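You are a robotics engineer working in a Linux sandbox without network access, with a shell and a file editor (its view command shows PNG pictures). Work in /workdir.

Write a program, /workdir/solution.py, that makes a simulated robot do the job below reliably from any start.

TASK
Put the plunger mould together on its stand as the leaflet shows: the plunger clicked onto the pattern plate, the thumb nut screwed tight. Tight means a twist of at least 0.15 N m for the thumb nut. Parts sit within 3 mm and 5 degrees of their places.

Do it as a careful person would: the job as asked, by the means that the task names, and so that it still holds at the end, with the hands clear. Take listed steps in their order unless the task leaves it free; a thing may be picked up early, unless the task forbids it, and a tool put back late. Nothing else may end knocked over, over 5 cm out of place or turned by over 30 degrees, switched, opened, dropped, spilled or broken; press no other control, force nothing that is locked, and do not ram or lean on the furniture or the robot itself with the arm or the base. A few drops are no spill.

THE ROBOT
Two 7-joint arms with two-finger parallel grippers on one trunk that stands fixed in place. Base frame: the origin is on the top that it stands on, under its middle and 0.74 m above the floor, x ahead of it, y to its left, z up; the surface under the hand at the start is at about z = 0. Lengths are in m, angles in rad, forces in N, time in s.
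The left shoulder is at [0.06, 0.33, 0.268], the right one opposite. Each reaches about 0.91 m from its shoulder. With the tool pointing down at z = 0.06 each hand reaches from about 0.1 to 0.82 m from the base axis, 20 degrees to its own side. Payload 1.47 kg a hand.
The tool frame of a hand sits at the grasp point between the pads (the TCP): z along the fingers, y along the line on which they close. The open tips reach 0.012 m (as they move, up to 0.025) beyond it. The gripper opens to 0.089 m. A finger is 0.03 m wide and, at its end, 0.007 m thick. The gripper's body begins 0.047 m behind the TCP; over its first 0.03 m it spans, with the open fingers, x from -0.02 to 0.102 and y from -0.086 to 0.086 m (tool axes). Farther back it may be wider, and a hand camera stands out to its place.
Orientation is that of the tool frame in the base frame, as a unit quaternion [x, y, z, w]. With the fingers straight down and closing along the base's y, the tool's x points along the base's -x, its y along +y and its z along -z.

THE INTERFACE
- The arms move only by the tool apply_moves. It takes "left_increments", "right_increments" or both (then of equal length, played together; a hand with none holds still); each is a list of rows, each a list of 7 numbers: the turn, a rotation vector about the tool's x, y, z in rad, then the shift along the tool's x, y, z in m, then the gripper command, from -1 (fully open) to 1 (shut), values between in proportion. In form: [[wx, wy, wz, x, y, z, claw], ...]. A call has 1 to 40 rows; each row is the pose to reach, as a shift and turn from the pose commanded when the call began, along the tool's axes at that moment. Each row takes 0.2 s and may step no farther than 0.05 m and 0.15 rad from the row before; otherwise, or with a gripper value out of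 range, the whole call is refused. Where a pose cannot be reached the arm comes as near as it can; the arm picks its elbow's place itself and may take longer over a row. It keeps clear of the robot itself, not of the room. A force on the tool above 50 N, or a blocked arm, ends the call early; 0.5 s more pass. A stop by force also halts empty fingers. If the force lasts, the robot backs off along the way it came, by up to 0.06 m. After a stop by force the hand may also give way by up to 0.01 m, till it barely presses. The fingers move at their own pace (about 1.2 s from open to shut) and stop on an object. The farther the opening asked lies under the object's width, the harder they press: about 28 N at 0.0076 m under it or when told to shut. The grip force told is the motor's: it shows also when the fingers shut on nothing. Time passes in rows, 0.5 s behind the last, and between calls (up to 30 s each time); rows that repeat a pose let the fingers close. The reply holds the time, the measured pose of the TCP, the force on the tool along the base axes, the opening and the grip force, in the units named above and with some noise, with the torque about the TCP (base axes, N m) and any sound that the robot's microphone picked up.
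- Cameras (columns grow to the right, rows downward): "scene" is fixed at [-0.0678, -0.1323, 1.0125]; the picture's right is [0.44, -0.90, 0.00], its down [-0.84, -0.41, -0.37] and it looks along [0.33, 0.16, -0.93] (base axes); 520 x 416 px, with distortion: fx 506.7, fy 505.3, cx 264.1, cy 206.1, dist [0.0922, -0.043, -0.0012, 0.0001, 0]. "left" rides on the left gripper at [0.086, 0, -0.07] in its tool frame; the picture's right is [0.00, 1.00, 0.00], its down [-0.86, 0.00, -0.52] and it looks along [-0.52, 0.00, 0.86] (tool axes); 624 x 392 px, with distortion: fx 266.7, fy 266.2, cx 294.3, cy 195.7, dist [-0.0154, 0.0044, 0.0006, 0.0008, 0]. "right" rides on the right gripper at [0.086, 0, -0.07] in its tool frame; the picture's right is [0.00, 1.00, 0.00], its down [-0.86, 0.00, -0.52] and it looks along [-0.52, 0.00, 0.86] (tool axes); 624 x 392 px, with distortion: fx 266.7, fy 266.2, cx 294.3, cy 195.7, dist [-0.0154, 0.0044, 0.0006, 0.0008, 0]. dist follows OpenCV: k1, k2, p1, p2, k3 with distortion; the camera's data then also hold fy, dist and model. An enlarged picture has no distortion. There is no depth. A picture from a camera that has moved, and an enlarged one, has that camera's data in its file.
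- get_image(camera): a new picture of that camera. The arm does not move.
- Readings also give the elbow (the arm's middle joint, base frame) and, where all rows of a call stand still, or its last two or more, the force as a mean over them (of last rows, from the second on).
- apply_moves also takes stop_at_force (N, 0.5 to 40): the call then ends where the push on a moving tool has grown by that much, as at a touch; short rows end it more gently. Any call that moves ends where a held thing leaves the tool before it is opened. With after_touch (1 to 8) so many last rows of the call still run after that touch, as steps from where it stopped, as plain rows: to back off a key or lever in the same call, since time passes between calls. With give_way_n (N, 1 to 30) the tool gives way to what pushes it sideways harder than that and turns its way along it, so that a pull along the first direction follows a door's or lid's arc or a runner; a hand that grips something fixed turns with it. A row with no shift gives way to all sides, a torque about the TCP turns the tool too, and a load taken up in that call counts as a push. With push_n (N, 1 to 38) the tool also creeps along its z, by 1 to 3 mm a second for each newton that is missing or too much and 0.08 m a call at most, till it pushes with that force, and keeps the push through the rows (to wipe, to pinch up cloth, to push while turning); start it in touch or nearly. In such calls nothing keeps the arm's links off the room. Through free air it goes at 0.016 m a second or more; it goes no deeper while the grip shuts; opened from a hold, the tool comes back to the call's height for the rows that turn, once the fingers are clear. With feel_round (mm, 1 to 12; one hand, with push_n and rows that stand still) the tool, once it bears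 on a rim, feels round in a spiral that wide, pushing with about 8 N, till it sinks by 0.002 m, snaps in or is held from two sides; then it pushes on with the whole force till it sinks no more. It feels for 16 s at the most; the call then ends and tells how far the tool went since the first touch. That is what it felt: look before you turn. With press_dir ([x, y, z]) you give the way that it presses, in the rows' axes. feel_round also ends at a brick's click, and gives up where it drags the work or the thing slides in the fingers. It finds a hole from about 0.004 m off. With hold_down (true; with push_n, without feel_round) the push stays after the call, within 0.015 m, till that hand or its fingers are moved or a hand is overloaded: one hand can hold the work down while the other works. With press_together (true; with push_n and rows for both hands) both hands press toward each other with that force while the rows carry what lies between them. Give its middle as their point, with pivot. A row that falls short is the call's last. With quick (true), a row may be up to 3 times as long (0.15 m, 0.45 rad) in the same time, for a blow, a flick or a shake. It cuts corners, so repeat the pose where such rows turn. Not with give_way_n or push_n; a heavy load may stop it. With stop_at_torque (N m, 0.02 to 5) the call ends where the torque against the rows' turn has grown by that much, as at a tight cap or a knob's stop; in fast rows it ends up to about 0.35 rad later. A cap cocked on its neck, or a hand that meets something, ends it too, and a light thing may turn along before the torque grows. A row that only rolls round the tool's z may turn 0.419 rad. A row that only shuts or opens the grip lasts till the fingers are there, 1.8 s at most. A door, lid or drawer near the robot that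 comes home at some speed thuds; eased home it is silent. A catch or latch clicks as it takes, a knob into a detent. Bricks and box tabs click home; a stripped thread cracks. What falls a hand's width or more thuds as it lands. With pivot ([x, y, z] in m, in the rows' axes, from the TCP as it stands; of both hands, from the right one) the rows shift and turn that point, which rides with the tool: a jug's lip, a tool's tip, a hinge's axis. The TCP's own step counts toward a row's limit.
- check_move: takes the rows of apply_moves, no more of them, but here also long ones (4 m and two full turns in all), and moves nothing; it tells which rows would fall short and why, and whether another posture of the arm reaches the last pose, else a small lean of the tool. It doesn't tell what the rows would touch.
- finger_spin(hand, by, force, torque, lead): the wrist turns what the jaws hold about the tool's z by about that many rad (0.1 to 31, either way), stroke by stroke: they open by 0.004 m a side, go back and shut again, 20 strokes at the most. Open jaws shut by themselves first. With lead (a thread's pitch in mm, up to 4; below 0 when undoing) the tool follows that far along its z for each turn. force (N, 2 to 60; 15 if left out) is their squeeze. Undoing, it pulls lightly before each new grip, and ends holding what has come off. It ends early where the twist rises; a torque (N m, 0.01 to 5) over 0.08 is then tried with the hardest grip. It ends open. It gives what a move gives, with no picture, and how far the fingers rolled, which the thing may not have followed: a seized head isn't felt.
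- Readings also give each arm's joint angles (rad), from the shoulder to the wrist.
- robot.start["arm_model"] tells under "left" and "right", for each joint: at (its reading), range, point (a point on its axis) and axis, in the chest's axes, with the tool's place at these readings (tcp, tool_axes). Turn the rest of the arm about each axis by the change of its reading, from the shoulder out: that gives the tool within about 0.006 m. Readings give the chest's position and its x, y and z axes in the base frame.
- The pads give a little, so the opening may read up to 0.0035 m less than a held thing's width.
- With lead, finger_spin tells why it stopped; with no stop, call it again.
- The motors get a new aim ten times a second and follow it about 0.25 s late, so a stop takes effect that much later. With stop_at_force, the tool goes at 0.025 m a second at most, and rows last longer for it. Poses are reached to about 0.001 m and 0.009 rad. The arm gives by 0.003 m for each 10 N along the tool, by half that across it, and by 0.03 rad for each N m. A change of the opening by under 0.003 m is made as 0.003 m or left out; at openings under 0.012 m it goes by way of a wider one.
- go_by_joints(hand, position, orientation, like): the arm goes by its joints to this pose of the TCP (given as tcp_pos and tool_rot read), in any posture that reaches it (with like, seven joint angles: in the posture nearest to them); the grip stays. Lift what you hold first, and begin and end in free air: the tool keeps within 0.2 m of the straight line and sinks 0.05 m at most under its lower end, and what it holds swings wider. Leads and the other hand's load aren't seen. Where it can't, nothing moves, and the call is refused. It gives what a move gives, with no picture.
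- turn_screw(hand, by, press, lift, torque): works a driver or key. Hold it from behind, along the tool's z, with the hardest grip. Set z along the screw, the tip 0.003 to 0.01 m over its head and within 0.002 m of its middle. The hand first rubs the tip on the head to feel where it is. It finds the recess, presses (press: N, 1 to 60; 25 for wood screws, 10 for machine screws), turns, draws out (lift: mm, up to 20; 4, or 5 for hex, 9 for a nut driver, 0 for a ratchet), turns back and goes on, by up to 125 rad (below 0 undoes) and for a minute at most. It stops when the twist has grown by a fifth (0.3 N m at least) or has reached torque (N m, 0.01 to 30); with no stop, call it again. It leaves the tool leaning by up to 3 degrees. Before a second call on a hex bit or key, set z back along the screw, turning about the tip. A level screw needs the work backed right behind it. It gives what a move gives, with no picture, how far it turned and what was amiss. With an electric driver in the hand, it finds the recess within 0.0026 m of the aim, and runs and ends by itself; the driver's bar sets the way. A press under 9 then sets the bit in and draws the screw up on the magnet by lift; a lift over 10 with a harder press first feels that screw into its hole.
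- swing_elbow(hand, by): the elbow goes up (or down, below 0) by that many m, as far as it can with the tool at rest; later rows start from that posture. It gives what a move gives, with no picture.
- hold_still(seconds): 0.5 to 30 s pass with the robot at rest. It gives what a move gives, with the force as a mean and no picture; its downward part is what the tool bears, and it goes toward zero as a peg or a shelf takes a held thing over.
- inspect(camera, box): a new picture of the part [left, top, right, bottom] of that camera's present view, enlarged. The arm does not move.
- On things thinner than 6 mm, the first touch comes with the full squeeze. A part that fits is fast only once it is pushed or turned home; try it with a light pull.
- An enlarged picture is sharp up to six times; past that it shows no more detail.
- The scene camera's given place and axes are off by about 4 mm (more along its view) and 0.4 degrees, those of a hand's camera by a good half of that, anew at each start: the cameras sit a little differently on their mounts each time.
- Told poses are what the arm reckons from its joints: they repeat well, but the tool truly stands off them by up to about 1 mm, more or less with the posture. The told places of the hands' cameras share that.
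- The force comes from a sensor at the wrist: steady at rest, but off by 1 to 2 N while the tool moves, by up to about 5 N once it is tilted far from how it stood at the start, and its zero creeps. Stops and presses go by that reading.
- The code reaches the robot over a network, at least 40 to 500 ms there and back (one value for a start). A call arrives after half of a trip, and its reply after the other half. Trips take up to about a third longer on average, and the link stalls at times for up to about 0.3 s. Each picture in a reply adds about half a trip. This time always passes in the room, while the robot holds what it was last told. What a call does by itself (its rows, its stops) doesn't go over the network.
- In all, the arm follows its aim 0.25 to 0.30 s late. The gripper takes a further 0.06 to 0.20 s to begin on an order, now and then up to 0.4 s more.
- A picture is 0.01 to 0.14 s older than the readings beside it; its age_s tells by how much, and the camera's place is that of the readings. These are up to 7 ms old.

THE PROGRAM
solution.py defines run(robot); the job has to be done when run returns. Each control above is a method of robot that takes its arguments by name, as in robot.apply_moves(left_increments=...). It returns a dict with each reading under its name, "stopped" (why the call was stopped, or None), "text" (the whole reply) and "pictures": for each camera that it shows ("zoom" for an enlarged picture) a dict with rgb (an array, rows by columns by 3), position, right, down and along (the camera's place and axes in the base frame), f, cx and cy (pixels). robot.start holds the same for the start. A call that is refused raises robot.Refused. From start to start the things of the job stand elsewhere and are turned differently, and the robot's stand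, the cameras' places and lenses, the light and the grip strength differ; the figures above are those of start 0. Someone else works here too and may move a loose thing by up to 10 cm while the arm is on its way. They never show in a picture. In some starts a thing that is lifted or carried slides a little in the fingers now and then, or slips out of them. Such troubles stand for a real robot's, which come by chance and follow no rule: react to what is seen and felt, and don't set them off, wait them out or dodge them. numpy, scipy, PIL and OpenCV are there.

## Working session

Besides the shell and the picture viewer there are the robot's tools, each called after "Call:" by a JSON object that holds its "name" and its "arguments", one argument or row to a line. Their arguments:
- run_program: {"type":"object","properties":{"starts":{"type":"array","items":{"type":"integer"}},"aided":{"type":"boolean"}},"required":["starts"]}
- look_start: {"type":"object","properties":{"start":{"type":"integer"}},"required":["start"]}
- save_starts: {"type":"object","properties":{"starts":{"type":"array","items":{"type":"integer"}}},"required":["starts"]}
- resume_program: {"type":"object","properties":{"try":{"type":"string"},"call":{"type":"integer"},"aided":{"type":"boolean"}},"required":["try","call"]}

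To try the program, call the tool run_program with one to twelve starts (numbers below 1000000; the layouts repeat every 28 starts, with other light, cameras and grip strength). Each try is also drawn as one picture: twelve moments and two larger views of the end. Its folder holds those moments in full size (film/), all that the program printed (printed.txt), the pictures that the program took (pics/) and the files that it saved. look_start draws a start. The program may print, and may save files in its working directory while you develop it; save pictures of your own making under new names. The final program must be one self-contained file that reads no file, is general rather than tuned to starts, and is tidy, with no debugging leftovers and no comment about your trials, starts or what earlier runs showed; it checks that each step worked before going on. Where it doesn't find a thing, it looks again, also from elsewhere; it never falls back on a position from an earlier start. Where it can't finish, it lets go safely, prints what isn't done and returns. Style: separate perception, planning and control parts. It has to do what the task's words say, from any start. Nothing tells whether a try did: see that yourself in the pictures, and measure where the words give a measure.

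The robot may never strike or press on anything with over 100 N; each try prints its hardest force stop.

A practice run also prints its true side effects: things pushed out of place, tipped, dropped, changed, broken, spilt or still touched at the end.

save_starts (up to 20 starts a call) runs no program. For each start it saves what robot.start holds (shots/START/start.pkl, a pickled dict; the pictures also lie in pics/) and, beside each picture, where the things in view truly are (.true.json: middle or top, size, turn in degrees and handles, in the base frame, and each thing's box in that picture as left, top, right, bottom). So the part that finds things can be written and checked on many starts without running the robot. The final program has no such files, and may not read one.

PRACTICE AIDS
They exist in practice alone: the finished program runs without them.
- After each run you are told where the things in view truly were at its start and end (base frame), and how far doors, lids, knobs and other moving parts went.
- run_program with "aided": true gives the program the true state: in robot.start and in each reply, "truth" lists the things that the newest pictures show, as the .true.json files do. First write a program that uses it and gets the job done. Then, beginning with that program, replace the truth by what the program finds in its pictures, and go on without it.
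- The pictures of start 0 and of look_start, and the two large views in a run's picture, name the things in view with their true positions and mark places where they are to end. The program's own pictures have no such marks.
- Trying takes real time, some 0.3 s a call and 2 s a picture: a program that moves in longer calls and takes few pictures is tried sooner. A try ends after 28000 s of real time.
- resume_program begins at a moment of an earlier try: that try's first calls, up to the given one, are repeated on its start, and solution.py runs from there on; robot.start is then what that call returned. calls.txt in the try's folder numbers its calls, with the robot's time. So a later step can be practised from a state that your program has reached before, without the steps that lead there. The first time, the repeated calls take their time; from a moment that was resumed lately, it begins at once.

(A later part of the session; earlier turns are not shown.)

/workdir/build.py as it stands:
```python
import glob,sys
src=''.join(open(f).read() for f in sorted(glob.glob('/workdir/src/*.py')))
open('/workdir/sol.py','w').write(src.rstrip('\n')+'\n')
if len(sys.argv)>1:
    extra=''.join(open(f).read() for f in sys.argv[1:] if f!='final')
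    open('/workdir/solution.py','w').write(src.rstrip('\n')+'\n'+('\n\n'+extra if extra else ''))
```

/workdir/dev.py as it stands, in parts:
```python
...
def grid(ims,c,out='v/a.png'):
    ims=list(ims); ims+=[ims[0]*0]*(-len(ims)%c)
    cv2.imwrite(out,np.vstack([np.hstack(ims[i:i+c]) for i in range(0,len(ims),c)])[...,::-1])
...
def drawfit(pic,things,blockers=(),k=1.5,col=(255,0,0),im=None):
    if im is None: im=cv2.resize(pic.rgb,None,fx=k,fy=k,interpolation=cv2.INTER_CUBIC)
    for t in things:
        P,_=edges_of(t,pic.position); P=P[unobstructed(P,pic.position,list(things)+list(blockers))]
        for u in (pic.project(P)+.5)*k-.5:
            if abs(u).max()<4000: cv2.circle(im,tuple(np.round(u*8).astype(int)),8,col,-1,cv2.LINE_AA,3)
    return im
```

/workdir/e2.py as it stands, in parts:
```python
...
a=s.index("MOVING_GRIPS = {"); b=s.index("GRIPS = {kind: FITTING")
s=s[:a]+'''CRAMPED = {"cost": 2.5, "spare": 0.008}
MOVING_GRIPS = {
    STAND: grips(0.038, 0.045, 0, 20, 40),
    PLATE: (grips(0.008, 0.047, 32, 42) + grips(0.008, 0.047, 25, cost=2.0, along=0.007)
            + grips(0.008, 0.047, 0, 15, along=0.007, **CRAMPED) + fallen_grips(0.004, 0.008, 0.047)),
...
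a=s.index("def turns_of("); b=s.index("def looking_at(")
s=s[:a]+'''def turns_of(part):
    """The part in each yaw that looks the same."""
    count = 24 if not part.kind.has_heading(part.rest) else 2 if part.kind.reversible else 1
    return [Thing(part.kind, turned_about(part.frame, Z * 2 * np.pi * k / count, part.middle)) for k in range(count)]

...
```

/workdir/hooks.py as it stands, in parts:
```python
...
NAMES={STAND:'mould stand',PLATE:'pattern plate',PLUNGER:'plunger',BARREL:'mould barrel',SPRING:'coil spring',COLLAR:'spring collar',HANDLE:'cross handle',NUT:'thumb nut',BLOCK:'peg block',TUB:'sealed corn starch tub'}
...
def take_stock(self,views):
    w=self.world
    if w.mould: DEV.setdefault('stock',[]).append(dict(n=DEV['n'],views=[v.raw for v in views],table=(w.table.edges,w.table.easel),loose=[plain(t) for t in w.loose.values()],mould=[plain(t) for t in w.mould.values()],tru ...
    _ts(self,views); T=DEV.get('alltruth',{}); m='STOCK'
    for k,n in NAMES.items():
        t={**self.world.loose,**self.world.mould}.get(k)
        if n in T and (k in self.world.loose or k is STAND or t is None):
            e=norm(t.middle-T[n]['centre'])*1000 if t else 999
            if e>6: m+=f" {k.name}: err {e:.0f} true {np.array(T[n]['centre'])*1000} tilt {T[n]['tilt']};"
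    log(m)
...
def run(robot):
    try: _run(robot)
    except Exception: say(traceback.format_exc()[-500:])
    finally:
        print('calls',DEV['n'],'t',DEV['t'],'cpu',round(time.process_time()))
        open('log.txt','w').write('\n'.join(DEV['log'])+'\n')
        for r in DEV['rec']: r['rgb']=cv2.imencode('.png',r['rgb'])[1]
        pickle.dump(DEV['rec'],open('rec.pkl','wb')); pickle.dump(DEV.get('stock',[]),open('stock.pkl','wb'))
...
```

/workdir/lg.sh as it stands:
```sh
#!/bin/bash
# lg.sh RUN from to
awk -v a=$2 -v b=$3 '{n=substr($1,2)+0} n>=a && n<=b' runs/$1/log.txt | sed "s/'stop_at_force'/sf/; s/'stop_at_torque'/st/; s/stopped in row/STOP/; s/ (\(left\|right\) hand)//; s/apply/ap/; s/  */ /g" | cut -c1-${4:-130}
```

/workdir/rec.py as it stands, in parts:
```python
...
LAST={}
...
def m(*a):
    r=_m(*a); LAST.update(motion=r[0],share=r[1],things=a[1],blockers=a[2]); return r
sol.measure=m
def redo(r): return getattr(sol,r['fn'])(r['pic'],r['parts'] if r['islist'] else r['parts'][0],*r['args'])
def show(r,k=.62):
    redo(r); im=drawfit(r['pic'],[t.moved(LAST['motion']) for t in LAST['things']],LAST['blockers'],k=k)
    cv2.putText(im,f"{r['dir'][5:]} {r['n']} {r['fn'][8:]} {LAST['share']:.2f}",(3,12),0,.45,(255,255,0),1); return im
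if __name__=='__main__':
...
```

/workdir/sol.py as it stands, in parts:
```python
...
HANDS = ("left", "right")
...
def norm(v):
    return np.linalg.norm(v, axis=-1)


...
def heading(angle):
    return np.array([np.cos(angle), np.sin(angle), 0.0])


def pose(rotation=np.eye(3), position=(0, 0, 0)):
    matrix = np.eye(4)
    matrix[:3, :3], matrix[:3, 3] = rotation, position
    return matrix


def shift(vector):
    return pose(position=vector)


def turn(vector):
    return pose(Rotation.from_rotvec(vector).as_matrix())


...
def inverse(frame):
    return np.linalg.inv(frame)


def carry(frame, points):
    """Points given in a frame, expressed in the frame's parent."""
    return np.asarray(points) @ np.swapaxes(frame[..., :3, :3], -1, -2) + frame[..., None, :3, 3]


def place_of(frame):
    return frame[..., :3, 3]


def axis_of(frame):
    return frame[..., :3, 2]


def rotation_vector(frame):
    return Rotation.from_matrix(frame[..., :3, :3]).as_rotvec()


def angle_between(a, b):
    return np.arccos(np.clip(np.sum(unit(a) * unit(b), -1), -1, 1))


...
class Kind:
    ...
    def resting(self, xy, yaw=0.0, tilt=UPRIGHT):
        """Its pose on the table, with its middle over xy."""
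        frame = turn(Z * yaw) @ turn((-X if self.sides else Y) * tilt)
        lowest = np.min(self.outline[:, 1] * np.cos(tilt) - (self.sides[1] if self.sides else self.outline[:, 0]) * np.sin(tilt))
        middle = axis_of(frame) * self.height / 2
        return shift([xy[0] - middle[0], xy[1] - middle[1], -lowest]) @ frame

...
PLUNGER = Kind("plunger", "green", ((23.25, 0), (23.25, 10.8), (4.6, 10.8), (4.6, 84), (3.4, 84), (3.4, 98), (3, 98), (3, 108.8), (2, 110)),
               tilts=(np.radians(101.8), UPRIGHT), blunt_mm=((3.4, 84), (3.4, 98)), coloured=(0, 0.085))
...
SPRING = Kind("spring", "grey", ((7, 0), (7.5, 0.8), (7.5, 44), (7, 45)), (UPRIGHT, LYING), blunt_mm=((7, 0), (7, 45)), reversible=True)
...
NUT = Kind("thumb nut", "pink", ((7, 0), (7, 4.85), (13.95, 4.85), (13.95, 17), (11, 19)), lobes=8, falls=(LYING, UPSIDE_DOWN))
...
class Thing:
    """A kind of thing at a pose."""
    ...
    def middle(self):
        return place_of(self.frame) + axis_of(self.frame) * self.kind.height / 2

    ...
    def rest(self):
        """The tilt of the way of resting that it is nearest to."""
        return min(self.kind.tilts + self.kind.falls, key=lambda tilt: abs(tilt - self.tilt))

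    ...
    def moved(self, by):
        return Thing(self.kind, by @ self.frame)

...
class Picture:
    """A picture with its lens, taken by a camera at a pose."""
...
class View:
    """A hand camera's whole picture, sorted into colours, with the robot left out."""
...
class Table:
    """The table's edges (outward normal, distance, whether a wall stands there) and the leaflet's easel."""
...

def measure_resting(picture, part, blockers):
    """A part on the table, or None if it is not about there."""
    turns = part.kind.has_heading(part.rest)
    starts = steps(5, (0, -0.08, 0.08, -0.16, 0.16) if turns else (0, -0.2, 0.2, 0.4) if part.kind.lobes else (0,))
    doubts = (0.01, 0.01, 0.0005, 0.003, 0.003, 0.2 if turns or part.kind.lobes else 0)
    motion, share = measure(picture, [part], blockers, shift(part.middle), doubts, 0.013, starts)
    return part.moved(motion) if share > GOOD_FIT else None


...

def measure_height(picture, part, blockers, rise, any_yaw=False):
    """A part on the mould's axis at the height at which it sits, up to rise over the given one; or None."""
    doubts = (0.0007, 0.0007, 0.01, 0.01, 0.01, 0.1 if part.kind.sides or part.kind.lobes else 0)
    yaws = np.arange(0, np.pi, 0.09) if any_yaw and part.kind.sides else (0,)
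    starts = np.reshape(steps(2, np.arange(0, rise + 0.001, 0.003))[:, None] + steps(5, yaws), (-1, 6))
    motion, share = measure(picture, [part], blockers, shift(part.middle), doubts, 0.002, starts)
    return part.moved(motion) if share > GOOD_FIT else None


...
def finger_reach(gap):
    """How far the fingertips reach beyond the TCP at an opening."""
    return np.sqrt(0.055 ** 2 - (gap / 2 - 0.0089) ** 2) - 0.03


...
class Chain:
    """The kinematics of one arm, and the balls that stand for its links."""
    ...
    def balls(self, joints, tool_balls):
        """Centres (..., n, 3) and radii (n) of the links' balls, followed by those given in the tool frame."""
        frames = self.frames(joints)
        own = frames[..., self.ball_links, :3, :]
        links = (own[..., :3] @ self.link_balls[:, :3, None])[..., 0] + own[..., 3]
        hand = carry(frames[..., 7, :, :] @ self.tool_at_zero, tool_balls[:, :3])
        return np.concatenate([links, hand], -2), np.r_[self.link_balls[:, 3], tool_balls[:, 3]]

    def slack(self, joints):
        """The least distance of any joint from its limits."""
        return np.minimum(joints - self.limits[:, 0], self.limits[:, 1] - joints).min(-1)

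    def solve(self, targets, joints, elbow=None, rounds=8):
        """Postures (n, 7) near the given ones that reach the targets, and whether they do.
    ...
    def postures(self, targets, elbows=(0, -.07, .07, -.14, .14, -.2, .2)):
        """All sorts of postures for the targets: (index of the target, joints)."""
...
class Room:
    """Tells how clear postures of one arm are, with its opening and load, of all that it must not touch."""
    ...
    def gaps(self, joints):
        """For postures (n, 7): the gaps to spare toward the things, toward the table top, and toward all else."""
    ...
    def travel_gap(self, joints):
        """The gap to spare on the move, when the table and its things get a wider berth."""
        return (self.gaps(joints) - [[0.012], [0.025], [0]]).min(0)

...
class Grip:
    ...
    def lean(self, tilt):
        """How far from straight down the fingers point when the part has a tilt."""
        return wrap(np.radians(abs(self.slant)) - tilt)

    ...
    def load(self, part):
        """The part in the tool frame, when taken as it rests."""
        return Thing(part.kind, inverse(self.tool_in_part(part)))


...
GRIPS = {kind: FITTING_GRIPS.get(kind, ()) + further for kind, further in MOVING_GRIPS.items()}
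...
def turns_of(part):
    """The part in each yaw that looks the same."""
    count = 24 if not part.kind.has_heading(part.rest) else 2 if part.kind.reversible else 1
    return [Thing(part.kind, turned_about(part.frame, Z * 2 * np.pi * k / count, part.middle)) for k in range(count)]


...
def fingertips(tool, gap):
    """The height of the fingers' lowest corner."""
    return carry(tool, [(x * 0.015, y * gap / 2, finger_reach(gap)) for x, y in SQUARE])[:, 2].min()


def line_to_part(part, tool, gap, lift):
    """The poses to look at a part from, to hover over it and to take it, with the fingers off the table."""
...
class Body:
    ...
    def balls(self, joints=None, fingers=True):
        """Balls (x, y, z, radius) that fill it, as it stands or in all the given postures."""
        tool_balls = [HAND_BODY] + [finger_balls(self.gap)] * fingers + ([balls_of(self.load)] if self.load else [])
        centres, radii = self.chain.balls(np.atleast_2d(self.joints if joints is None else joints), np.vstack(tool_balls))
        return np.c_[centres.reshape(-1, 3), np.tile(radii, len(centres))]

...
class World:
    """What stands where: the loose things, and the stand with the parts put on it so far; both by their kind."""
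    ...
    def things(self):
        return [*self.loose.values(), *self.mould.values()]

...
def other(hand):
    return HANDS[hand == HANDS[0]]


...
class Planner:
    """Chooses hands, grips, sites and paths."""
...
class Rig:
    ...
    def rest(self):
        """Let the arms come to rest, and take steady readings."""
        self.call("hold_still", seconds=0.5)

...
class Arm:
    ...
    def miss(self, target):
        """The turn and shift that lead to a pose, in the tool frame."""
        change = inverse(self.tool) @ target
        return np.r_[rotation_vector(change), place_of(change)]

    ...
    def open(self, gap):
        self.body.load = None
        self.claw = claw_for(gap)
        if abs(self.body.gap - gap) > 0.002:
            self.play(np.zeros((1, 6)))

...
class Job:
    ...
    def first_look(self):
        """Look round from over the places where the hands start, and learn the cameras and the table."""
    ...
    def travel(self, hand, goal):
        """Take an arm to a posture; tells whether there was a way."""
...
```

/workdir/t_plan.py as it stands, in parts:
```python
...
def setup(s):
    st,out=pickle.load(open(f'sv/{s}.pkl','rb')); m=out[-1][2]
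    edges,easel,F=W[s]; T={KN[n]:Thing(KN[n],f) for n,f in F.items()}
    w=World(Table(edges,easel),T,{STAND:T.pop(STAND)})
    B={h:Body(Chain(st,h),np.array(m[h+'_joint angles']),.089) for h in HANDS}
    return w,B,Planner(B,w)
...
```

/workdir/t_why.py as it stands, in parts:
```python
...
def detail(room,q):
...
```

```bash
cd /workdir && export OMP_NUM_THREADS=1 OPENBLAS_NUM_THREADS=1 && sed -i "s/if n in T and (k in self.world.loose/if n in T and k is not BLOCK and (k in self.world.loose/" hooks.py && python t_plan.py 19 && cat > st.py <<'EOF'
from t_plan import *
import t_why
KN={k.name:k for k in NAMES}
def stock(run,i=-1):
    """world, bodies, planner, views, truth of a recorded look round"""
    s=int(run.split('start')[1]); r=pickle.load(open(f'runs/{run}/stock.pkl','rb'))[i]
    w0,B,_=setup(s%28)
    w=World(Table(*r['table']),{KN[n]:Thing(KN[n],f) for n,f in r['loose']},{KN[n]:Thing(KN[n],f) for n,f in r['mould']})
    views=[View(Picture({**d,'rgb':cv2.imdecode(d['rgb'],1)},t),bal,b) for d,t,bal,b in r['views']]
    return w,B,Planner(B,w),views,r['truth']
def nm(g): return f"{g.slant}{'e'*g.by_ends}{'t'*g.turning}{'c'*(g.spare<.01)}{'a'*(g.along>0)}h{g.height*1000:.0f}"
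def why(w,B,th,n=4):
    o=[]; k=th.kind
    for h in HANDS:
        for g in GRIPS[k]:
            if abs(g.lean(th.rest))>=1.1: continue
            ld=g.load(th); lines=np.array([line_to_part(q,q.frame@inverse(ld.frame),g.width,.04) for q in turns_of(th)])
            r=[]
            for j,l in((2,None),(0,ld)):
                room=Room(B[h].chain,w.table,[t for t in w.things() if t.kind is not k],g.opening,l); i,Q=B[h].chain.postures(lines[:,j])
                r.append(max(((t_why.detail(room,q) if j==2 else min(t_why.detail(room,q),(room.travel_gap(q[None])[0],'travel'))) for q in Q),default=(-1,'noik')))
            o.append((min(r[0][0],r[1][0]),f"{h[0]}{nm(g)}: "+' | '.join(f'{v*1000:.0f} {kk}' for v,kk in r)))
    for v,m in sorted(o,reverse=True)[:n]: print('   ',m)
EOF
python - <<'EOF'
from st import *
for run,k in(('040_start103',SPRING),('040_start104',SPRING),('040_start108',PLUNGER),('040_start110',SPRING)):
    w,B,P,V,T=stock(run,6); c=np.array(T[NAMES[k]]['centre']); t=T[NAMES[k]]
    R=[r for r in __import__('rec').load('runs/'+run) if r['fn']=='measure_fallen' and r['parts'][0].kind is k]
    th=__import__('rec').redo(R[-1]) or __import__('rec').redo(R[-2])
    print(run,th.middle.round(3),np.degrees([th.tilt,th.yaw]).round(),c); w.loose[k]=th; why(w,B,th)
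EOF
```

```text
19: platR12(1.2,0.2;w2/w2) plunL47(1.3,2.5;w2/3) >R0(0.2,0.4;w2/w2) barrR30(0.1,0.3;3/2) spriR30(3.5,0.1;w4/4) collR0(0.1,0.1;2/w3) handR0(0.4,0.3;3/w2) nutR0(0.5,0.3;3/w2) holdL75d(0.6,2.2;w2/w2,2) 44s
040_start103 [0.072 0.23  0.022] [ 0. -0.] [0.071 0.231 0.023]
    r-60ch40: -3 robot17@[0.06 0.33 0.04] | 34 travel
    r45h30: -3 robot13@[0.06 0.33 0.04] | 27 travel
    r30h36: -3 robot13@[0.06 0.33 0.04] | 30 robot12@[0.07 0.01 0.1 ]
    l-60ch40: -4 self0-7.17 | 34 travel
040_start104 [0.046 0.24  0.007] [ 90. 147.] [0.046 0.24  0.008]
    r35ch40: -11 robot17@[0.06 0.33 0.04] | 15 robot33@[0.06 0.33 0.07]
    l35ch40: -12 self0-7.17 | 24 self0-7.17
    r-60ch40: -13 robot23@[0.06 0.33 0.04] | -3 robot23@[0.06 0.33 0.07]
    l-60ch40: -15 self0-7.23 | -4 self0-7.23
040_start108 [0.147 0.29  0.014] [ 102. -164.] [0.147 0.29  0.014]
    r125h50: -12 robot9@[0.06 0.33 0.14] | -7 robot75@[0.06 0.33 0.11]
    r125ch35: -20 things | -15 robot75@[0.06 0.33 0.11]
    l125ch35: -20 things | -2 self0-7.75
    l145ch72: -28 self0-7.23 | -3 travel
040_start110 [-0.078 -0.053  0.007] [ 90. 159.] [-0.077 -0.056  0.008]
    l45h30: -7 robot12@[-0.08  0.    0.12] | 3 robot21@[0.   0.   0.09]
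    r45h30: -7 robot12@[-0.08  0.    0.12] | -5 travel
    l-45h30: -11 robot8@[-0.08  0.    0.12] | -0 robot31@[0.   0.   0.09]
    r-45h30: -11 robot8@[-0.08  0.    0.12] | -5 slack
```

View /workdir/runs/040_start103/film.png

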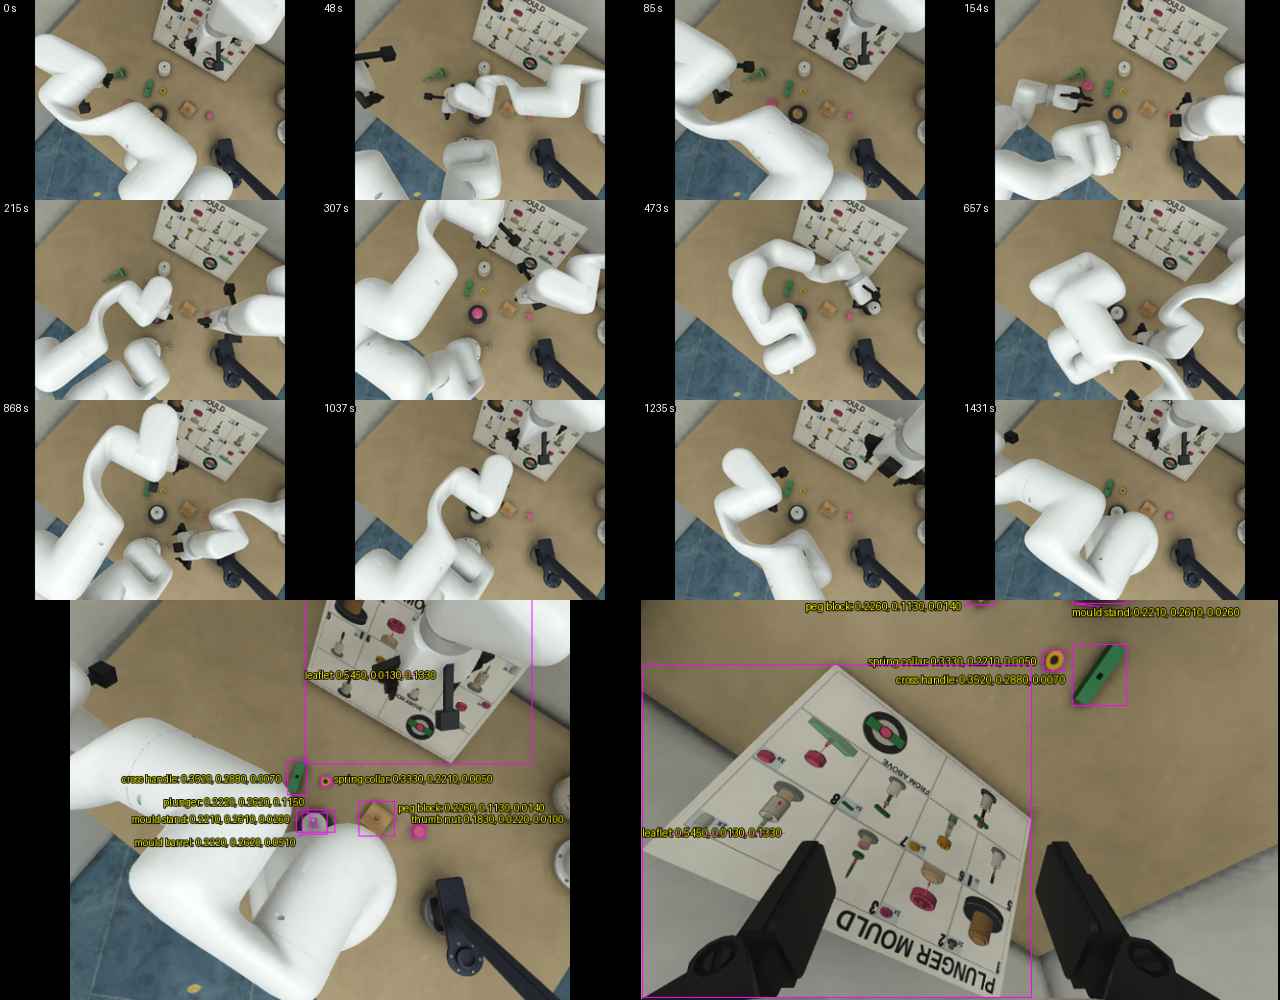

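```bash
cd /workdir && cat probe.py | head -60; grep -h "TROUBLE\|PLAN" runs/040_start99/log.txt | sed -n 6,22p | cut -c1-100; grep -h -B2 "falls short" runs/040_start110/log.txt runs/040_start98/log.txt | cut -c1-260 | head -12; grep -h "PLAN" runs/040_start110/log.txt | sed -n 4,14p
```

```text
import pickle
def run(robot):
    job=Job(robot); job.first_look(); P=job.planner; rnd=np.random.default_rng(1); out=[]
    def probe(arm,lines):
        rows=[arm.miss(p) for p in lines]
        first=[r for r in np.linspace(0,rows[0],5)[1:-1]]
        try: t=robot.check_move(**{arm.hand+'_increments':[[*map(float,r),arm.claw] for r in first+rows]})['text']
        except robot.Refused as e: t='REFUSED '+str(e)
        out.append(dict(hand=arm.hand,joints={h:a.body.joints for h,a in job.arms.items()},gaps={h:a.body.gap for h,a in job.arms.items()},poses=np.array(lines),text=t,skip=len(first)))
    for hand in HANDS:
        arm=job.arms[hand]; o=job.arms[other(hand)]; s=1 if hand=='left' else -1
        arm.open(0.04)
        # the other arm turned away
        far=min(P.resting[o.hand][P.room(o.hand,arm.body.balls()).travel_gap(P.resting[o.hand])>.02],key=lambda q: norm(place_of(o.body.chain.tool(q))-(0.2,-s*0.6,0.32)))
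        job.travel(o.hand,far)
        for name,centre,stand in (('otherfoot',o.body.chain.foot,(0.3,-s*0.15,0.25)),('mast',np.zeros(3),(0.28,s*0.02,0.25)),('ownfoot',arm.body.chain.foot,(0.33,s*0.3,0.25))):
            for yaw0 in (0,2.1,-2.1):
                T=shift(stand)@turn(Z*yaw0)@turn(Y*np.pi)
                _,Q=arm.body.chain.postures(T[None]); Q=Q[arm.body.chain.slack(Q)>.3]
                if not len(Q) or not job.travel(hand,Q[0]): continue
                job.rig.rest()
                for k in range(14):
                    b0=np.arctan2(*(np.array(stand)-centre)[1::-1]); d=heading(b0+rnd.uniform(-.7,.7))
                    R=turn(heading(rnd.uniform(0,6.3))*rnd.choice([0,0,.3,.7]))@turn(Z*(yaw0+rnd.uniform(-1,1)))@turn(Y*np.pi)
                    z=rnd.choice([.025,.025,.06,.19])
                    probe(arm,[shift(centre+d*r+Z*z)@R for r in np.arange(0.27,0.03,-0.007)]); out[-1]['name']=name
        arm.open(FULL_GAP)
        job.travel(hand,job.lookouts[hand])
    # hand against hand
    for hand in HANDS:
        arm=job.arms[hand]; o=job.arms[other(hand)]; s=1 if hand=='left' else -1
        job.travel(hand,job.lookouts[hand]); arm.open(0.04); o.open(0.04)
        for T in (shift((0.33,-s*0.05,0.25))@turn(Y*np.pi),shift((0.33,-s*0.05,0.25))@turn(X*s*1.3)@turn(Z*s*np.pi/2)@turn(Y*np.pi)):
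            _,Q=o.body.chain.postures(T[None]); Q=Q[o.body.chain.slack(Q)>.3]
            job.travel(hand,min(P.resting[hand][P.room(hand,o.body.balls()).travel_gap(P.resting[hand])>.02],key=lambda q: norm(place_of(arm.body.chain.tool(q))-(0.35,s*0.3,0.32))))
            if not len(Q) or not job.travel(o.hand,Q[0]): continue
            job.rig.rest()
            for k in range(30):
                d=heading(s*np.pi/2+rnd.uniform(-1.2,1.2))
                R=turn(heading(rnd.uniform(0,6.3))*rnd.choice([0,0,.3]))@turn(Z*rnd.uniform(-1.5,1.5))@arm.tool; R[:3,3]=0
                z=rnd.uniform(-.03,.12)
                probe(arm,[shift(place_of(o.tool)+d*r+Z*z)@R for r in np.arange(0.25,0.0,-0.007)]); out[-1]['name']='hand'
        job.travel(o.hand,job.lookouts[o.hand])
    pickle.dump((robot.start,out),open('probe.pkl','wb'))
    for o in out[:3]: print(o['text'][:700])
[145 278] PLAN barrel 0 left 30 0.2 0.3 final
[168 325] PLAN spring 0 left 0 0.2 0.2 final
[181 350] TROUBLE forced
[202 387] PLAN spring 90 right -70e 0.6 0.3 [260.   80.    7.5]
[212 410] TROUBLE the spring slipped out of the fingers
[238 455] TROUBLE the spring is not where it seemed to be
[267 510] TROUBLE the spring is not where it seemed to be
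[292 558] PLAN spring 90 left 30 2.5 0.4 [260.   60.   22.5]
[310 598] TROUBLE the spring slipped out of the fingers
[339 648] PLAN spring 0 left 0 0.2 0.2 final
[345 664] TROUBLE the spring is not where it was
[371 708] TROUBLE the spring is not where it seemed to be
[389 740] PLAN spring 90 left -65 1.2 2.6 [260.   40.   22.5]
[411 790] PLAN spring 0 left 0 0.3 0.3 final
[432 835] PLAN collar 0 right 12 0.5 0.2 final
[446 865] TROUBLE forced
[476 918] PLAN collar 0 right 12 0.3 0.2 final
[181 297] held plunger share 0.76 moved [ 4.2 -0.1 -0.6] tilt 111.3 err [-4.2  0.1 21.1] truetilt 2
[182 298] l apply 2  p [300.7  35.5  85.5] F [ 2.9  1.4 22. ] T [ 7.  8. -5.] g 10.0
[182 298] TROUBLE the left arm falls short of a pose
--
[185 301] held plunger share 0.82 moved [-2.5  0.3  4.1] tilt 96.8 err [-8.9 -0.  15.3] truetilt 0
[186 302] l apply 2  p [301.2  35.5  82.2] F [-5.5  0.  28.3] T [10. 30.  4.] g 10.0
[186 302] TROUBLE the left arm falls short of a pose
--
[189 306] held plunger share 0.80 moved [1.  1.3 4.2] tilt 113.9 err [ 6.4  6.7 16.3] truetilt 0
[190 307] l apply 2  p [270.2  21.6  80.6] F [-4.   0.  23.1] T [21. -3.  3.] g 10.0
[190 307] TROUBLE the left arm falls short of a pose
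--
[119 197] PLAN plunger 102 left 47 1.6 2.4 [260.  40.  55.]
[165 270] PLAN plunger 102 left -80 3.0 0.4 [280.   40.   13.9]
[240 379] PLAN plunger 0 left 0 0.2 0.1 final
[266 420] PLAN barrel 0 left 30 0.2 0.3 final
[290 461] PLAN spring 0 left 0 0.9 0.2 final
```

```bash
cd /workdir && ./lg.sh 040_start110 165 183 170 | cut -c1-170; echo; ./lg.sh 040_start99 205 212 170;  ./lg.sh 040_start99 296 310 170 | grep -v go_by; grep -h -B3 "falls short" runs/040_start98/log.txt | cut -c1-220;  grep -h -B4 "was stopped" runs/040_start98/log.txt | cut -c1-160
```

```text
[165 270] fallen plunger share 0.39 moved [-1.8 -1.8 -1.3] tilt 101.7 err [-0.4 -0.1 -1.4] truetilt 102
[165 270] colour plunger 0.94
[165 270] PLAN plunger 102 left -80 3.0 0.4 [280. 40. 13.9]
[166 278] r go_by 0 p [ 381.2 -415.5 403.2] F [0.4 0.3 0.1] T [-3. 7. 0.] g 88.8 dq 0.01
[167 280] r go_by 0 p [ 371.4 -311.1 434. ] F [0.4 0.2 0.2] T [-2. 7. 0.] g 88.8 dq 0.00
[168 281] r go_by 0 p [ 342. -227.2 450.2] F [0. 0.2 0. ] T [-3. 2. 0.] g 88.8 dq 0.00
[169 283] l ap 1 p [152.8 -72.2 140.7] F [0.1 0. 0.1] T [0. 1. 2.] g 17.6
[170 284] l go_by 0 p [117.2 -59.1 93.5] F [-0.2 -0.2 -0.3] T [ 5. -4. 1.] g 17.6 dq 0.06
[172 285] resting plunger share 0.89 moved [ 0.4 1.3 -0.2] tilt 101.7 err [-0. 1.1 -1.6] truetilt 102
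[172 285] colour plunger 0.82
[173 287] l ap 2 p [120. -51.9 70.1] F [-0.3 0.2 0.2] T [-4. -5. 0.] g 17.6
[174 290] l ap 11 {sf: 3.0} p [119.7 -52.1 29.1] F [ 0. -0.2 0.1] T [2. 0. 3.] g 17.6
[175 291] l ap 1 p [119.7 -52.2 29.1] F [ 0. -0.1 0.2] T [0. 1. 2.] g 10.0
[176 292] l ap 3 p [119.6 -51.6 69.9] F [ 0. -0.3 -0.5] T [3. 0. 2.] g 10.0
[177 293] l ap 2 p [117.8 -58.2 93.8] F [ 0.2 0. -0.3] T [ 0. -3. 0.] g 10.0
[178 294] l go_by 0 p [216.3 -18.2 94.2] F [-1.3 -1.1 6.2] T [8. 8. 4.] g 10.0 dq 0.02
[179 296] l go_by 0 p [306.5 40.5 94.5] F [-0.2 0. -0.1] T [ 0. -6. 1.] g 10.0 dq 0.00
[181 297] held plunger share 0.76 moved [ 4.2 -0.1 -0.6] tilt 111.3 err [-4.2 0.1 21.1] truetilt 2
[182 298] l ap 2 p [300.7 35.5 85.5] F [ 2.9 1.4 22. ] T [ 7. 8. -5.] g 10.0
[182 298] TROUBLE the left arm falls short of a pose
[183 300] l go_by 0 p [294.6 39.9 106.2] F [ 0. 0.2 -0.2] T [-3. -3. 2.] g 10.0 dq 0.25

[206 397] resting spring share 0.68 moved [ 0.3 0.1 -0.5] tilt 90.0 err [ 4.6 0.1 -0.5] truetilt 90
[207 400] r ap 2 p [479.2 119.8 68.5] F [-0.1 0.1 -0.4] T [ 0. -3. 1.] g 56.7
[208 403] r ap 10 {sf: 3.0} p [479.2 120.5 28.9] F [-0.1 0. -0.3] T [ 1. -2. 1.] g 56.7
[209 405] r ap 1 p [479.2 120.2 29.1] F [-0.3 0. 0. ] T [-2. -4. 0.] g 45.6
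[210 406] r ap 2 p [479.5 119.5 69.2] F [-0.1 0.6 -0.6] T [-7. -3. -2.] g 45.6
[211 408] r ap 2 p [459.1 116.7 89.5] F [-0.1 0.1 -0.4] T [ 1. -3. 1.] g 45.6
[212 410] r go_by 0 p [364.1 117.2 79.6] F [-0.3 0.2 -0.5] T [-1. -7. 0.] g 17.0 dq 0.06 stopped: the held thing left the tool; the commanded pose is now the measured one
[212 410] TROUBLE the spring slipped out of the fingers
[301 581] resting spring share 0.68 moved [-4.7 -1.5 -0.1] tilt 89.8 err [-1. -0.4 -1.6] truetilt 90
[302 583] l ap 4 p [251.7 232.8 66.4] F [-0.8 0.1 -0.8] T [-8. 6. 13.] g 31.6
[303 586] l ap 10 {sf: 3.0} p [250.9 232.8 26.4] F [-0.7 0.1 -1.1] T [-11. 8. 11.] g 31.6
[304 588] l ap 1 p [250.9 232.9 26.3] F [-0.7 0.2 -1.1] T [-11. 7. 11.] g 16.1
[305 589] l ap 3 p [251. 232.8 66.6] F [-0.7 0.1 -1.3] T [-12. 8. 10.] g 16.1
[306 591] l ap 3 p [276.9 281.8 86.7] F [-0.4 0. -1.1] T [-10. 9. 7.] g 16.1
[310 598] TROUBLE the spring slipped out of the fingers
[482 968] colour handle 0.97
[483 971] l apply 2  p [ 200.4 -330.5   71.4] F [ 0.3 -0.8  0.3] T [14. -1.  0.] g 36.7
[484 973] l apply 11 {'stop_at_force': 3.0} p [ 199.8 -330.3   52.1] F [ 0.5 -0.7  0.4] T [14.  2. -2.] g 36.7 left hand out of reach, approached as far as the arm can: row 6 (row 6: the arm would meet the robot's body; 
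[484 973] TROUBLE the left arm falls short of a pose
[213 421] resting barrel share 0.50 moved [0.2 2.4 0.6] tilt 0.2 err [-9.6 16.2  0.4] truetilt 150
[214 424] r apply 3  p [189.9 271.  102.7] F [-0.4 -0.9 -0.4] T [12. -3. -7.] g 70.8
[215 426] r apply 10 {'stop_at_force': 3.0} p [189.2 271.   63.5] F [-0.5 -0.8 -0.3] T [11. -5. -7.] g 70.8
[216 428] r apply 1  p [189.3 271.2  63.3] F [-0.5 -0.6 -0.8] T [10. -4. -5.] g 54.0 stopped in row 1 (right hand): the held thing left the tool; the commanded 
[216 428] TROUBLE the right arm was stopped: stopped in row 1 (right hand): the held thing left the tool; the commanded pose is now the measured one
```

```bash
cd /workdir && export OMP_NUM_THREADS=1 OPENBLAS_NUM_THREADS=1 && grep -h "thumb nut" runs/040_start99/log.txt | grep -v "^.*PLAN" | cut -c1-130 | sed -n 1,24p | uniq -f2; python - <<'EOF'
from rec import *
def get(run,n): return [r for r in load('runs/'+run) if r['n']==n][0]
def show2(r,k=.5):
    out=redo(r); ts=[out] if isinstance(out,Thing) else [t.moved(LAST['motion']) for t in LAST['things']]
    im=drawfit(r['pic'],ts,LAST['blockers'],k=k); cv2.putText(im,f"{r['dir'][5:]} {r['n']} {r['fn'][8:]}",(3,12),0,.45,(255,255,0),1); return im
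R99=[r for r in load('runs/040_start99') if r['fn']=='measure_height' and r['parts'][0].kind is NUT]
R104=[r for r in load('runs/040_start104') if r['fn']=='measure_resting' and r['parts'][0].kind is PLUNGER]
grid([show2(r) for r in [get('040_start110',181),get('040_start103',62),get('040_start98',209),get('040_start99',238),R99[4],R104[0]]],3)
EOF
```

```text
[530 1016] resting thumb nut share 0.93 moved [ 1.  -1.4 -0.3] tilt 0.0 err [ 0.6  0.6 -0.8] truetilt 0
[530 1016] colour thumb nut 0.93
[536 1029] FORCED DROP thumb nut
[565 1079] STOCK thumb nut: err 999 true [ 413. -230.   10.] tilt 180; peg block: err 8 true [ 330. -110.   14.] tilt 0;
[570 1093] height thumb nut share 0.08 NONE
[570 1093] TROUBLE the thumb nut is not in sight
[594 1136] STOCK thumb nut: err 999 true [ 413. -230.   10.] tilt 180; peg block: err 8 true [ 330. -110.   14.] tilt 0;
[602 1155] height thumb nut share 0.10 NONE
[602 1155] TROUBLE the thumb nut is not in sight
[628 1205] STOCK thumb nut: err 999 true [ 413. -230.   10.] tilt 180; peg block: err 8 true [ 330. -110.   14.] tilt 0;
[633 1219] height thumb nut share 0.16 NONE
[633 1219] TROUBLE the thumb nut is not in sight
[656 1264] STOCK thumb nut: err 999 true [ 413. -230.   10.] tilt 180; peg block: err 8 true [ 330. -110.   14.] tilt 0;
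[662 1280] height thumb nut share 0.41 NONE
[662 1280] TROUBLE the thumb nut is not in sight
[694 1337] fallen thumb nut share 0.61 moved [-0.  -0.3 -1.5] tilt 0.1 err [-0.2 -0.  -2. ] truetilt 180
[694 1337] colour thumb nut 0.63
[702 1358] resting thumb nut share 0.69 moved [ 1.7  0.1 -1.2] tilt 0.0 err [ 1.4  0.1 -3.2] truetilt 180
[702 1358] colour thumb nut 0.64
[711 1374] held thumb nut share 0.71 moved [-0.9 -0.1 -1.2] tilt 0.6 err [-0.  -0.3 -3.8] truetilt 179
[725 1397] height thumb nut share 0.78 moved [ 1.  -0.6  2.5] tilt 0.6 err [ 0.5 -0.1 -3.5] truetilt 180
[725 1397] colour thumb nut 0.64
[741 1429] mould thumb nut share 0.70 moved [ 2.5 -1.5  0. ] err [-0.1 -0.3 -6. ]
[908 1722] TROUBLE the thumb nut does not get snug
```

View /workdir/v/a.png

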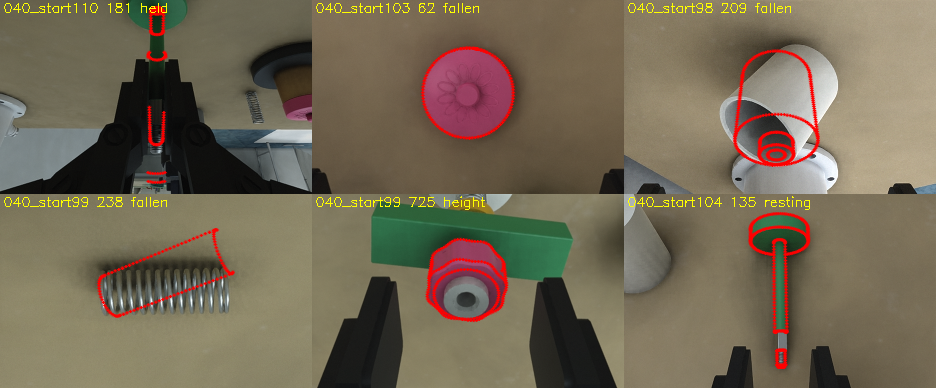

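```bash
cd /workdir && export OMP_NUM_THREADS=1 OPENBLAS_NUM_THREADS=1 && cat t_probe.py | head -40; cat > probe2.py <<'EOF'
import pickle
def run(robot):
    job=Job(robot); job.first_look(); P=job.planner; rnd=np.random.default_rng(1); out=[]
    def probe(arm,lines,name):
        rows=[arm.miss(p) for p in lines]
        first=[r for r in np.linspace(0,rows[0],5)[1:-1]]
        try: t=robot.check_move(**{arm.hand+'_increments':[[*map(float,r),arm.claw] for r in first+rows]})['text']
        except robot.Refused as e: t='REFUSED '+str(e)
        out.append(dict(name=name,hand=arm.hand,joints={h:a.body.joints for h,a in job.arms.items()},gaps={h:a.body.gap for h,a in job.arms.items()},poses=np.array(lines),text=t,skip=len(first)))
    hand='left'; s=1
    arm=job.arms[hand]; o=job.arms[other(hand)]
    far=min(P.resting[o.hand][P.room(o.hand,arm.body.balls()).travel_gap(P.resting[o.hand])>.02],key=lambda q: norm(place_of(o.body.chain.tool(q))-(0.2,-s*0.6,0.32)))
    job.travel(o.hand,far)
    def tool(centre,b,r,z,lean,roll): return shift(centre+heading(b)*r+Z*z)@turn(Z*b)@turn(Y*(np.pi+lean))@turn(Z*roll)
    for name,centre,b0 in (('otherfoot',o.body.chain.foot,1.0),('ownfoot',arm.body.chain.foot,-.6),('mast',np.zeros(3),.7),('mast',np.zeros(3),1.7)):
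        for roll in (0,np.pi,np.pi/2):
            T=tool(centre,b0,.22 if name=='ownfoot' else .2,.2,.5,roll)
            _,Q=arm.body.chain.postures(T[None]); Q=Q[arm.body.chain.slack(Q)>.1]
            Q=sorted(Q,key=lambda q:-min(arm.body.chain.slack(q),.4)-5*P.room(hand).gaps(q[None])[2,0])
            if not any(job.travel(hand,q) for q in Q[:3]): print('no',name,roll); continue
            for gap in (.024,.06):
                arm.open(gap); job.rig.rest()
                for k in range(16):
                    lean=rnd.choice([.2,.4,.6,.8,1.]); z=rnd.choice([0.002,0.002,.015,.03,.06]); b=b0+rnd.uniform(-.3,.3); ro=roll+rnd.choice([0,0,-.4,.4])
                    T=tool(centre,b,0,0,lean,ro); z-=fingertips(T,gap)
                    probe(arm,[tool(centre,b,r,z,lean,ro) for r in np.arange(0.18,0.07,-0.003)],name)
    pickle.dump((robot.start,out),open('probe.pkl','wb')); print(len(out),out[0]['text'][:400])
EOF
python build.py probe2.py
```

```text
from dev import *
import re
st,out=pickle.load(open('runs/020_start0/probe.pkl','rb'))
C={h:Chain(st,h) for h in HANDS}
rows=[]
for o in out:
    m=re.search(r'\(row (\d+): ([^;]*); short by ([\d.]+) m',o['text'])
    h=o['hand']; c=C[h]
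    k=int(m.group(1))-1-o['skip'] if m else len(o['poses']); why=m.group(2) if m else 'none'
    if k<1: continue
    q=o['joints'][h][None]; T0=c.tool(q[0]); d=inverse(T0)@o['poses'][0]
    for s in np.linspace(0,1,12)[1:]: q,ok=c.solve((T0@pose(Rotation.from_rotvec(rotation_vector(d)*s).as_matrix(),place_of(d)*s))[None],q)
    for p in o['poses'][:k]: q,ok=c.solve(p[None],q)
    if not ok[0]: continue
    tb=np.vstack([HAND_BODY,finger_balls(o['gaps'][h])]); ce,ra=c.balls(q[0],tb)
    links=np.r_[c.ball_links,np.full(len(HAND_BODY),7),np.full(len(tb)-len(HAND_BODY),8)]
    oc=C[other(h)]; oce,ora=oc.balls(o['joints'][other(h)],np.vstack([HAND_BODY,finger_balls(o['gaps'][other(h)])]))
    def g(B,sel=links>=2,lab=None):
        D=norm(ce[sel,None]-B[:,:3])-ra[sel,None]-B[:,3]; i,j=np.unravel_index(D.argmin(),D.shape)
        return D.min(),int(np.nonzero(sel)[0][i]),int(links[sel][i]),ce[sel][i],j
    own=np.c_[ce,ra][links<=1]
    G={'mast':g(balls_along(MAST,.3)),'other':g(np.c_[oce,ora]),'own':g(own,links>=5),'ocol':g(balls_along([(oc.foot-Z*.1,oc.foot+.3*Z,0.001)],5))}
    rows.append((o['name'],why,G,links,k,len(c.ball_links)))
if __name__=='__main__':
  for name,key in (('otherfoot','ocol'),('mast','mast'),('ownfoot','own'),('hand','other')):
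    print('==',name)
    for why in sorted({r[1] for r in rows if r[0]==name}):
        R=sorted([r for r in rows if r[0]==name and r[1]==why],key=lambda r:r[2][key][0])
        print(why[-22:],len(R),' '.join(f"{r[2][key][0]*1000:.0f}({r[2][key][2]}{'.'+str(r[2][key][1]-r[5]) if r[2][key][2]==7 else ''},z{r[2][key][3][2]*100:.0f}{',o'+str(links[r[2][key][4]]) if key=='other' else ''})" for r in R[:60]))
```

Call:
{"name": "run_program", "arguments": {
  "starts": [0],
  "aided": true
}}

```text
start 0: the program ran to its end; ended at 214 s after 331 calls; force stops 0; side effects: none; picture: runs/041_start0/film.png
truly, at the start (base frame, m): mould stand middle [0.204, -0.061, 0.026], turned -71.0 degrees; pattern plate middle [0.133, 0.096, 0.01], turned 44.0 degrees; mould barrel middle [0.435, 0.006, 0.037], turned -175.0 degrees; coil spring middle [0.371, -0.149, 0.023], turned -141.0 degrees; spring collar middle [0.251, -0.164, 0.005], turned 29.0 degrees; cross handle middle [0.221, -0.277, 0.007], turned -170.0 degrees; plunger middle [0.146, 0.2, 0.014], turned -114.0 degrees; thumb nut middle [0.37, 0.041, 0.01], turned 131.0 degrees; peg block middle [0.33, -0.21, 0.014], turned -90.0 degrees; leaflet middle [0.606, 0.039, 0.133], turned -93.0 degrees
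truly, at the end (base frame, m): mould stand middle [0.204, -0.061, 0.026], turned -71.0 degrees; pattern plate middle [0.133, 0.096, 0.01], turned 44.0 degrees; mould barrel middle [0.435, 0.006, 0.037], turned -175.0 degrees; coil spring middle [0.371, -0.149, 0.023], turned -141.0 degrees; spring collar middle [0.251, -0.164, 0.005], turned 29.0 degrees; cross handle middle [0.221, -0.277, 0.007], turned -170.0 degrees; plunger middle [0.146, 0.2, 0.014], turned -114.0 degrees; thumb nut middle [0.37, 0.041, 0.01], turned 131.0 degrees; peg block middle [0.33, -0.21, 0.014], turned -90.0 degrees
no otherfoot 0
no mast 0
no mast 3.141592653589793
no mast 1.5707963267948966
256 left hand would fall short: row 33, 34, 35, 36, 37, 38, 39, 40 (row 33: the arm would meet the robot's body; short by 0.005 m and 0.0 rad; no clear posture reaches the last pose from here)
```

```bash
cd /workdir && export OMP_NUM_THREADS=1 OPENBLAS_NUM_THREADS=1 && cat > t_probe2.py <<'EOF'
from dev import *
import re,t_why
st,out=pickle.load(open('runs/041_start0/probe.pkl','rb'))
C={h:Chain(st,h) for h in HANDS}; rows=[]
tab=Table(((X,5.,False),),shift((5,5,0)))
for o in out:
    m=re.search(r'\(row (\d+): ([^;]*); short by ([\d.]+) m',o['text'])
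    h=o['hand']; c=C[h]; gap=o['gaps'][h]
    k=int(m.group(1))-1-o['skip'] if m else len(o['poses']); why=m.group(2) if m else 'none'
    if k<1 or 'body' not in why: continue
    q=o['joints'][h][None]; T0=c.tool(q[0]); d=inverse(T0)@o['poses'][0]
    for s in np.linspace(0,1,12)[1:]: q,ok=c.solve((T0@pose(Rotation.from_rotvec(rotation_vector(d)*s).as_matrix(),place_of(d)*s))[None],q)
    for p in o['poses'][:k]: q,ok=c.solve(p[None],q)
    if not ok[0]: continue
    T=o['poses'][k-1]; centre={'otherfoot':C['right'].foot,'ownfoot':c.foot,'mast':np.zeros(3)}[o['name']]
    tips=carry(T,[(x*.015,y*(gap/2+t),finger_reach(gap)) for x in(-1,0,1) for y in(-1,1) for t in(0,.007)]); r=norm((tips-centre)[:,:2]); i=r.argmin()
    room=Room(c,tab,[],gap); room.posts[:]=(9,9,0,0)
    cc,rr=c.balls(q,room.tool_balls); a,b=room.pairs; n=len(c.ball_links); links=np.r_[c.ball_links,np.full(len(room.tool_balls),7)]
    dd=(norm(cc[:,a]-cc[:,b])-rr[a]-rr[b]-room.pair_berths)[0]; j=dd.argmin(); cand=[(dd[j],f's{links[a[j]]}.{b[j]-n}')]
    D=norm(cc[0,room.moving][:,None]-room.robot[:,:3])-rr[room.moving][:,None]-room.robot[:,3]; u,v=np.unravel_index(D.argmin(),D.shape); cand.append((D[u,v],f'r{room.robot[v,2]*100:.0f}.{np.nonzero(room.moving)[0][u]-n}'))
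    g,w=min(cand); lean=np.degrees(angle_between(axis_of(T),-Z)); cam=np.sign(np.round(T[2,0],1))
    rows.append((o['name'],round(lean),int(cam),r[i]*1000,tips[i,2]*1000,g*1000,w,gap))
for name in('otherfoot','ownfoot','mast'):
    print('==',name)
    for lean in sorted({r[1] for r in rows}):
        R=sorted([r for r in rows if r[0]==name and r[1]==lean],key=lambda r:r[4])
        print(lean,' '.join(f"z{r[4]:.0f}r{r[3]:.0f}:{r[5]:.0f}{r[6]}" for r in R[::1+len(R)//10]))
EOF
python t_probe2.py
```

```text
== otherfoot
11 z8r106:-0r11.6
23 z14r84:-6r11.32 z18r71:-13r4.23 z27r78:-13r11.32 z28r78:-13r11.32 z30r77:-7r4.13 z41r78:-12r11.32 z43r69:-15r4.27 z58r75:-10r7.23 z58r75:-10r7.23
34 z24r65:-17r4.13 z32r71:-13r4.13 z32r78:-8r4.25 z40r78:-8r4.25 z45r78:-5r4.13 z52r77:-5r7.23 z77r78:-5r7.13 z77r79:-3r7.13
46 z23r68:-14r4.13 z38r81:-2r4.13 z43r73:-9r4.13 z52r71:-13r7.25 z78r73:-11r7.25 z83r77:-6r7.27 z96r67:-16r11.13
57 z27r71:-11r4.13 z36r69:-15r4.27 z45r71:-11r4.23 z63r76:-6r7.13 z103r68:-15r11.13 z122r60:-22r11.23
== ownfoot
11 z8r140:-45s2.-8 z8r107:-18s2.-7 z13r101:-12s2.-7 z28r92:-15s0.32 z36r143:-27s0.12 z43r92:-16s0.32 z68r80:-21s0.9
23 z14r70:-14s0.13 z23r96:-25s0.12 z28r84:-7s0.32 z30r95:-29s0.12 z51r122:-2s0.12 z72r112:-25s0.12
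34 z19r98:-26s0.12 z19r81:-6s0.25 z32r81:-20s0.12 z37r77:-24s0.12 z47r85:-33s0.12 z52r77:-5s0.23 z77r84:-3s0.25 z90r78:-15s0.12
46 z23r74:-27s0.12 z30r76:-8s0.23 z36r82:-2s0.13 z50r82:-2s0.25 z51r81:-1s0.23 z58r76:-7s0.27 z82r78:-6s0.13
57 z27r74:-10s0.13 z28r77:-10s0.25 z28r77:-10s0.25 z45r83:-1s0.23 z64r81:-4s0.23 z64r78:-7s0.23 z85r82:-1s0.23
== mast
11 z8r86:-32r10.12 z8r80:-30r12.12 z10r54:-12r10.9 z15r59:-18r10.32 z25r54:-31r10.5 z29r110:9r10.32
23 z14r54:-27r10.6 z14r54:-15r10.32 z18r53:-17r10.32 z22r51:-21r10.6 z35r54:-20r10.32 z35r54:-32s2.-8 z42r53:-27r16.12 z45r53:-5r10.31
34 z24r51:-19s2.-8 z32r54:-8r10.32 z37r54:-1r2.17 z38r51:-5r2.23 z68r33:-18r10.29
46 z24r48:-9r2.27 z30r53:-4r2.27 z37r54:-22s2.-7 z38r53:-28s2.-8 z43r53:-3r10.31 z52r48:-7r10.21 z52r48:-1r10.21 z58r44:-1r2.23 z68r32:-9r6.23
57 z35r53:-3r2.23 z36r51:-6r2.23 z40r125:-9s1.-7 z40r53:-1r2.23 z55r137:-20s2.-7 z94r72:-14s2.-7 z103r88:-32s1.-7
```

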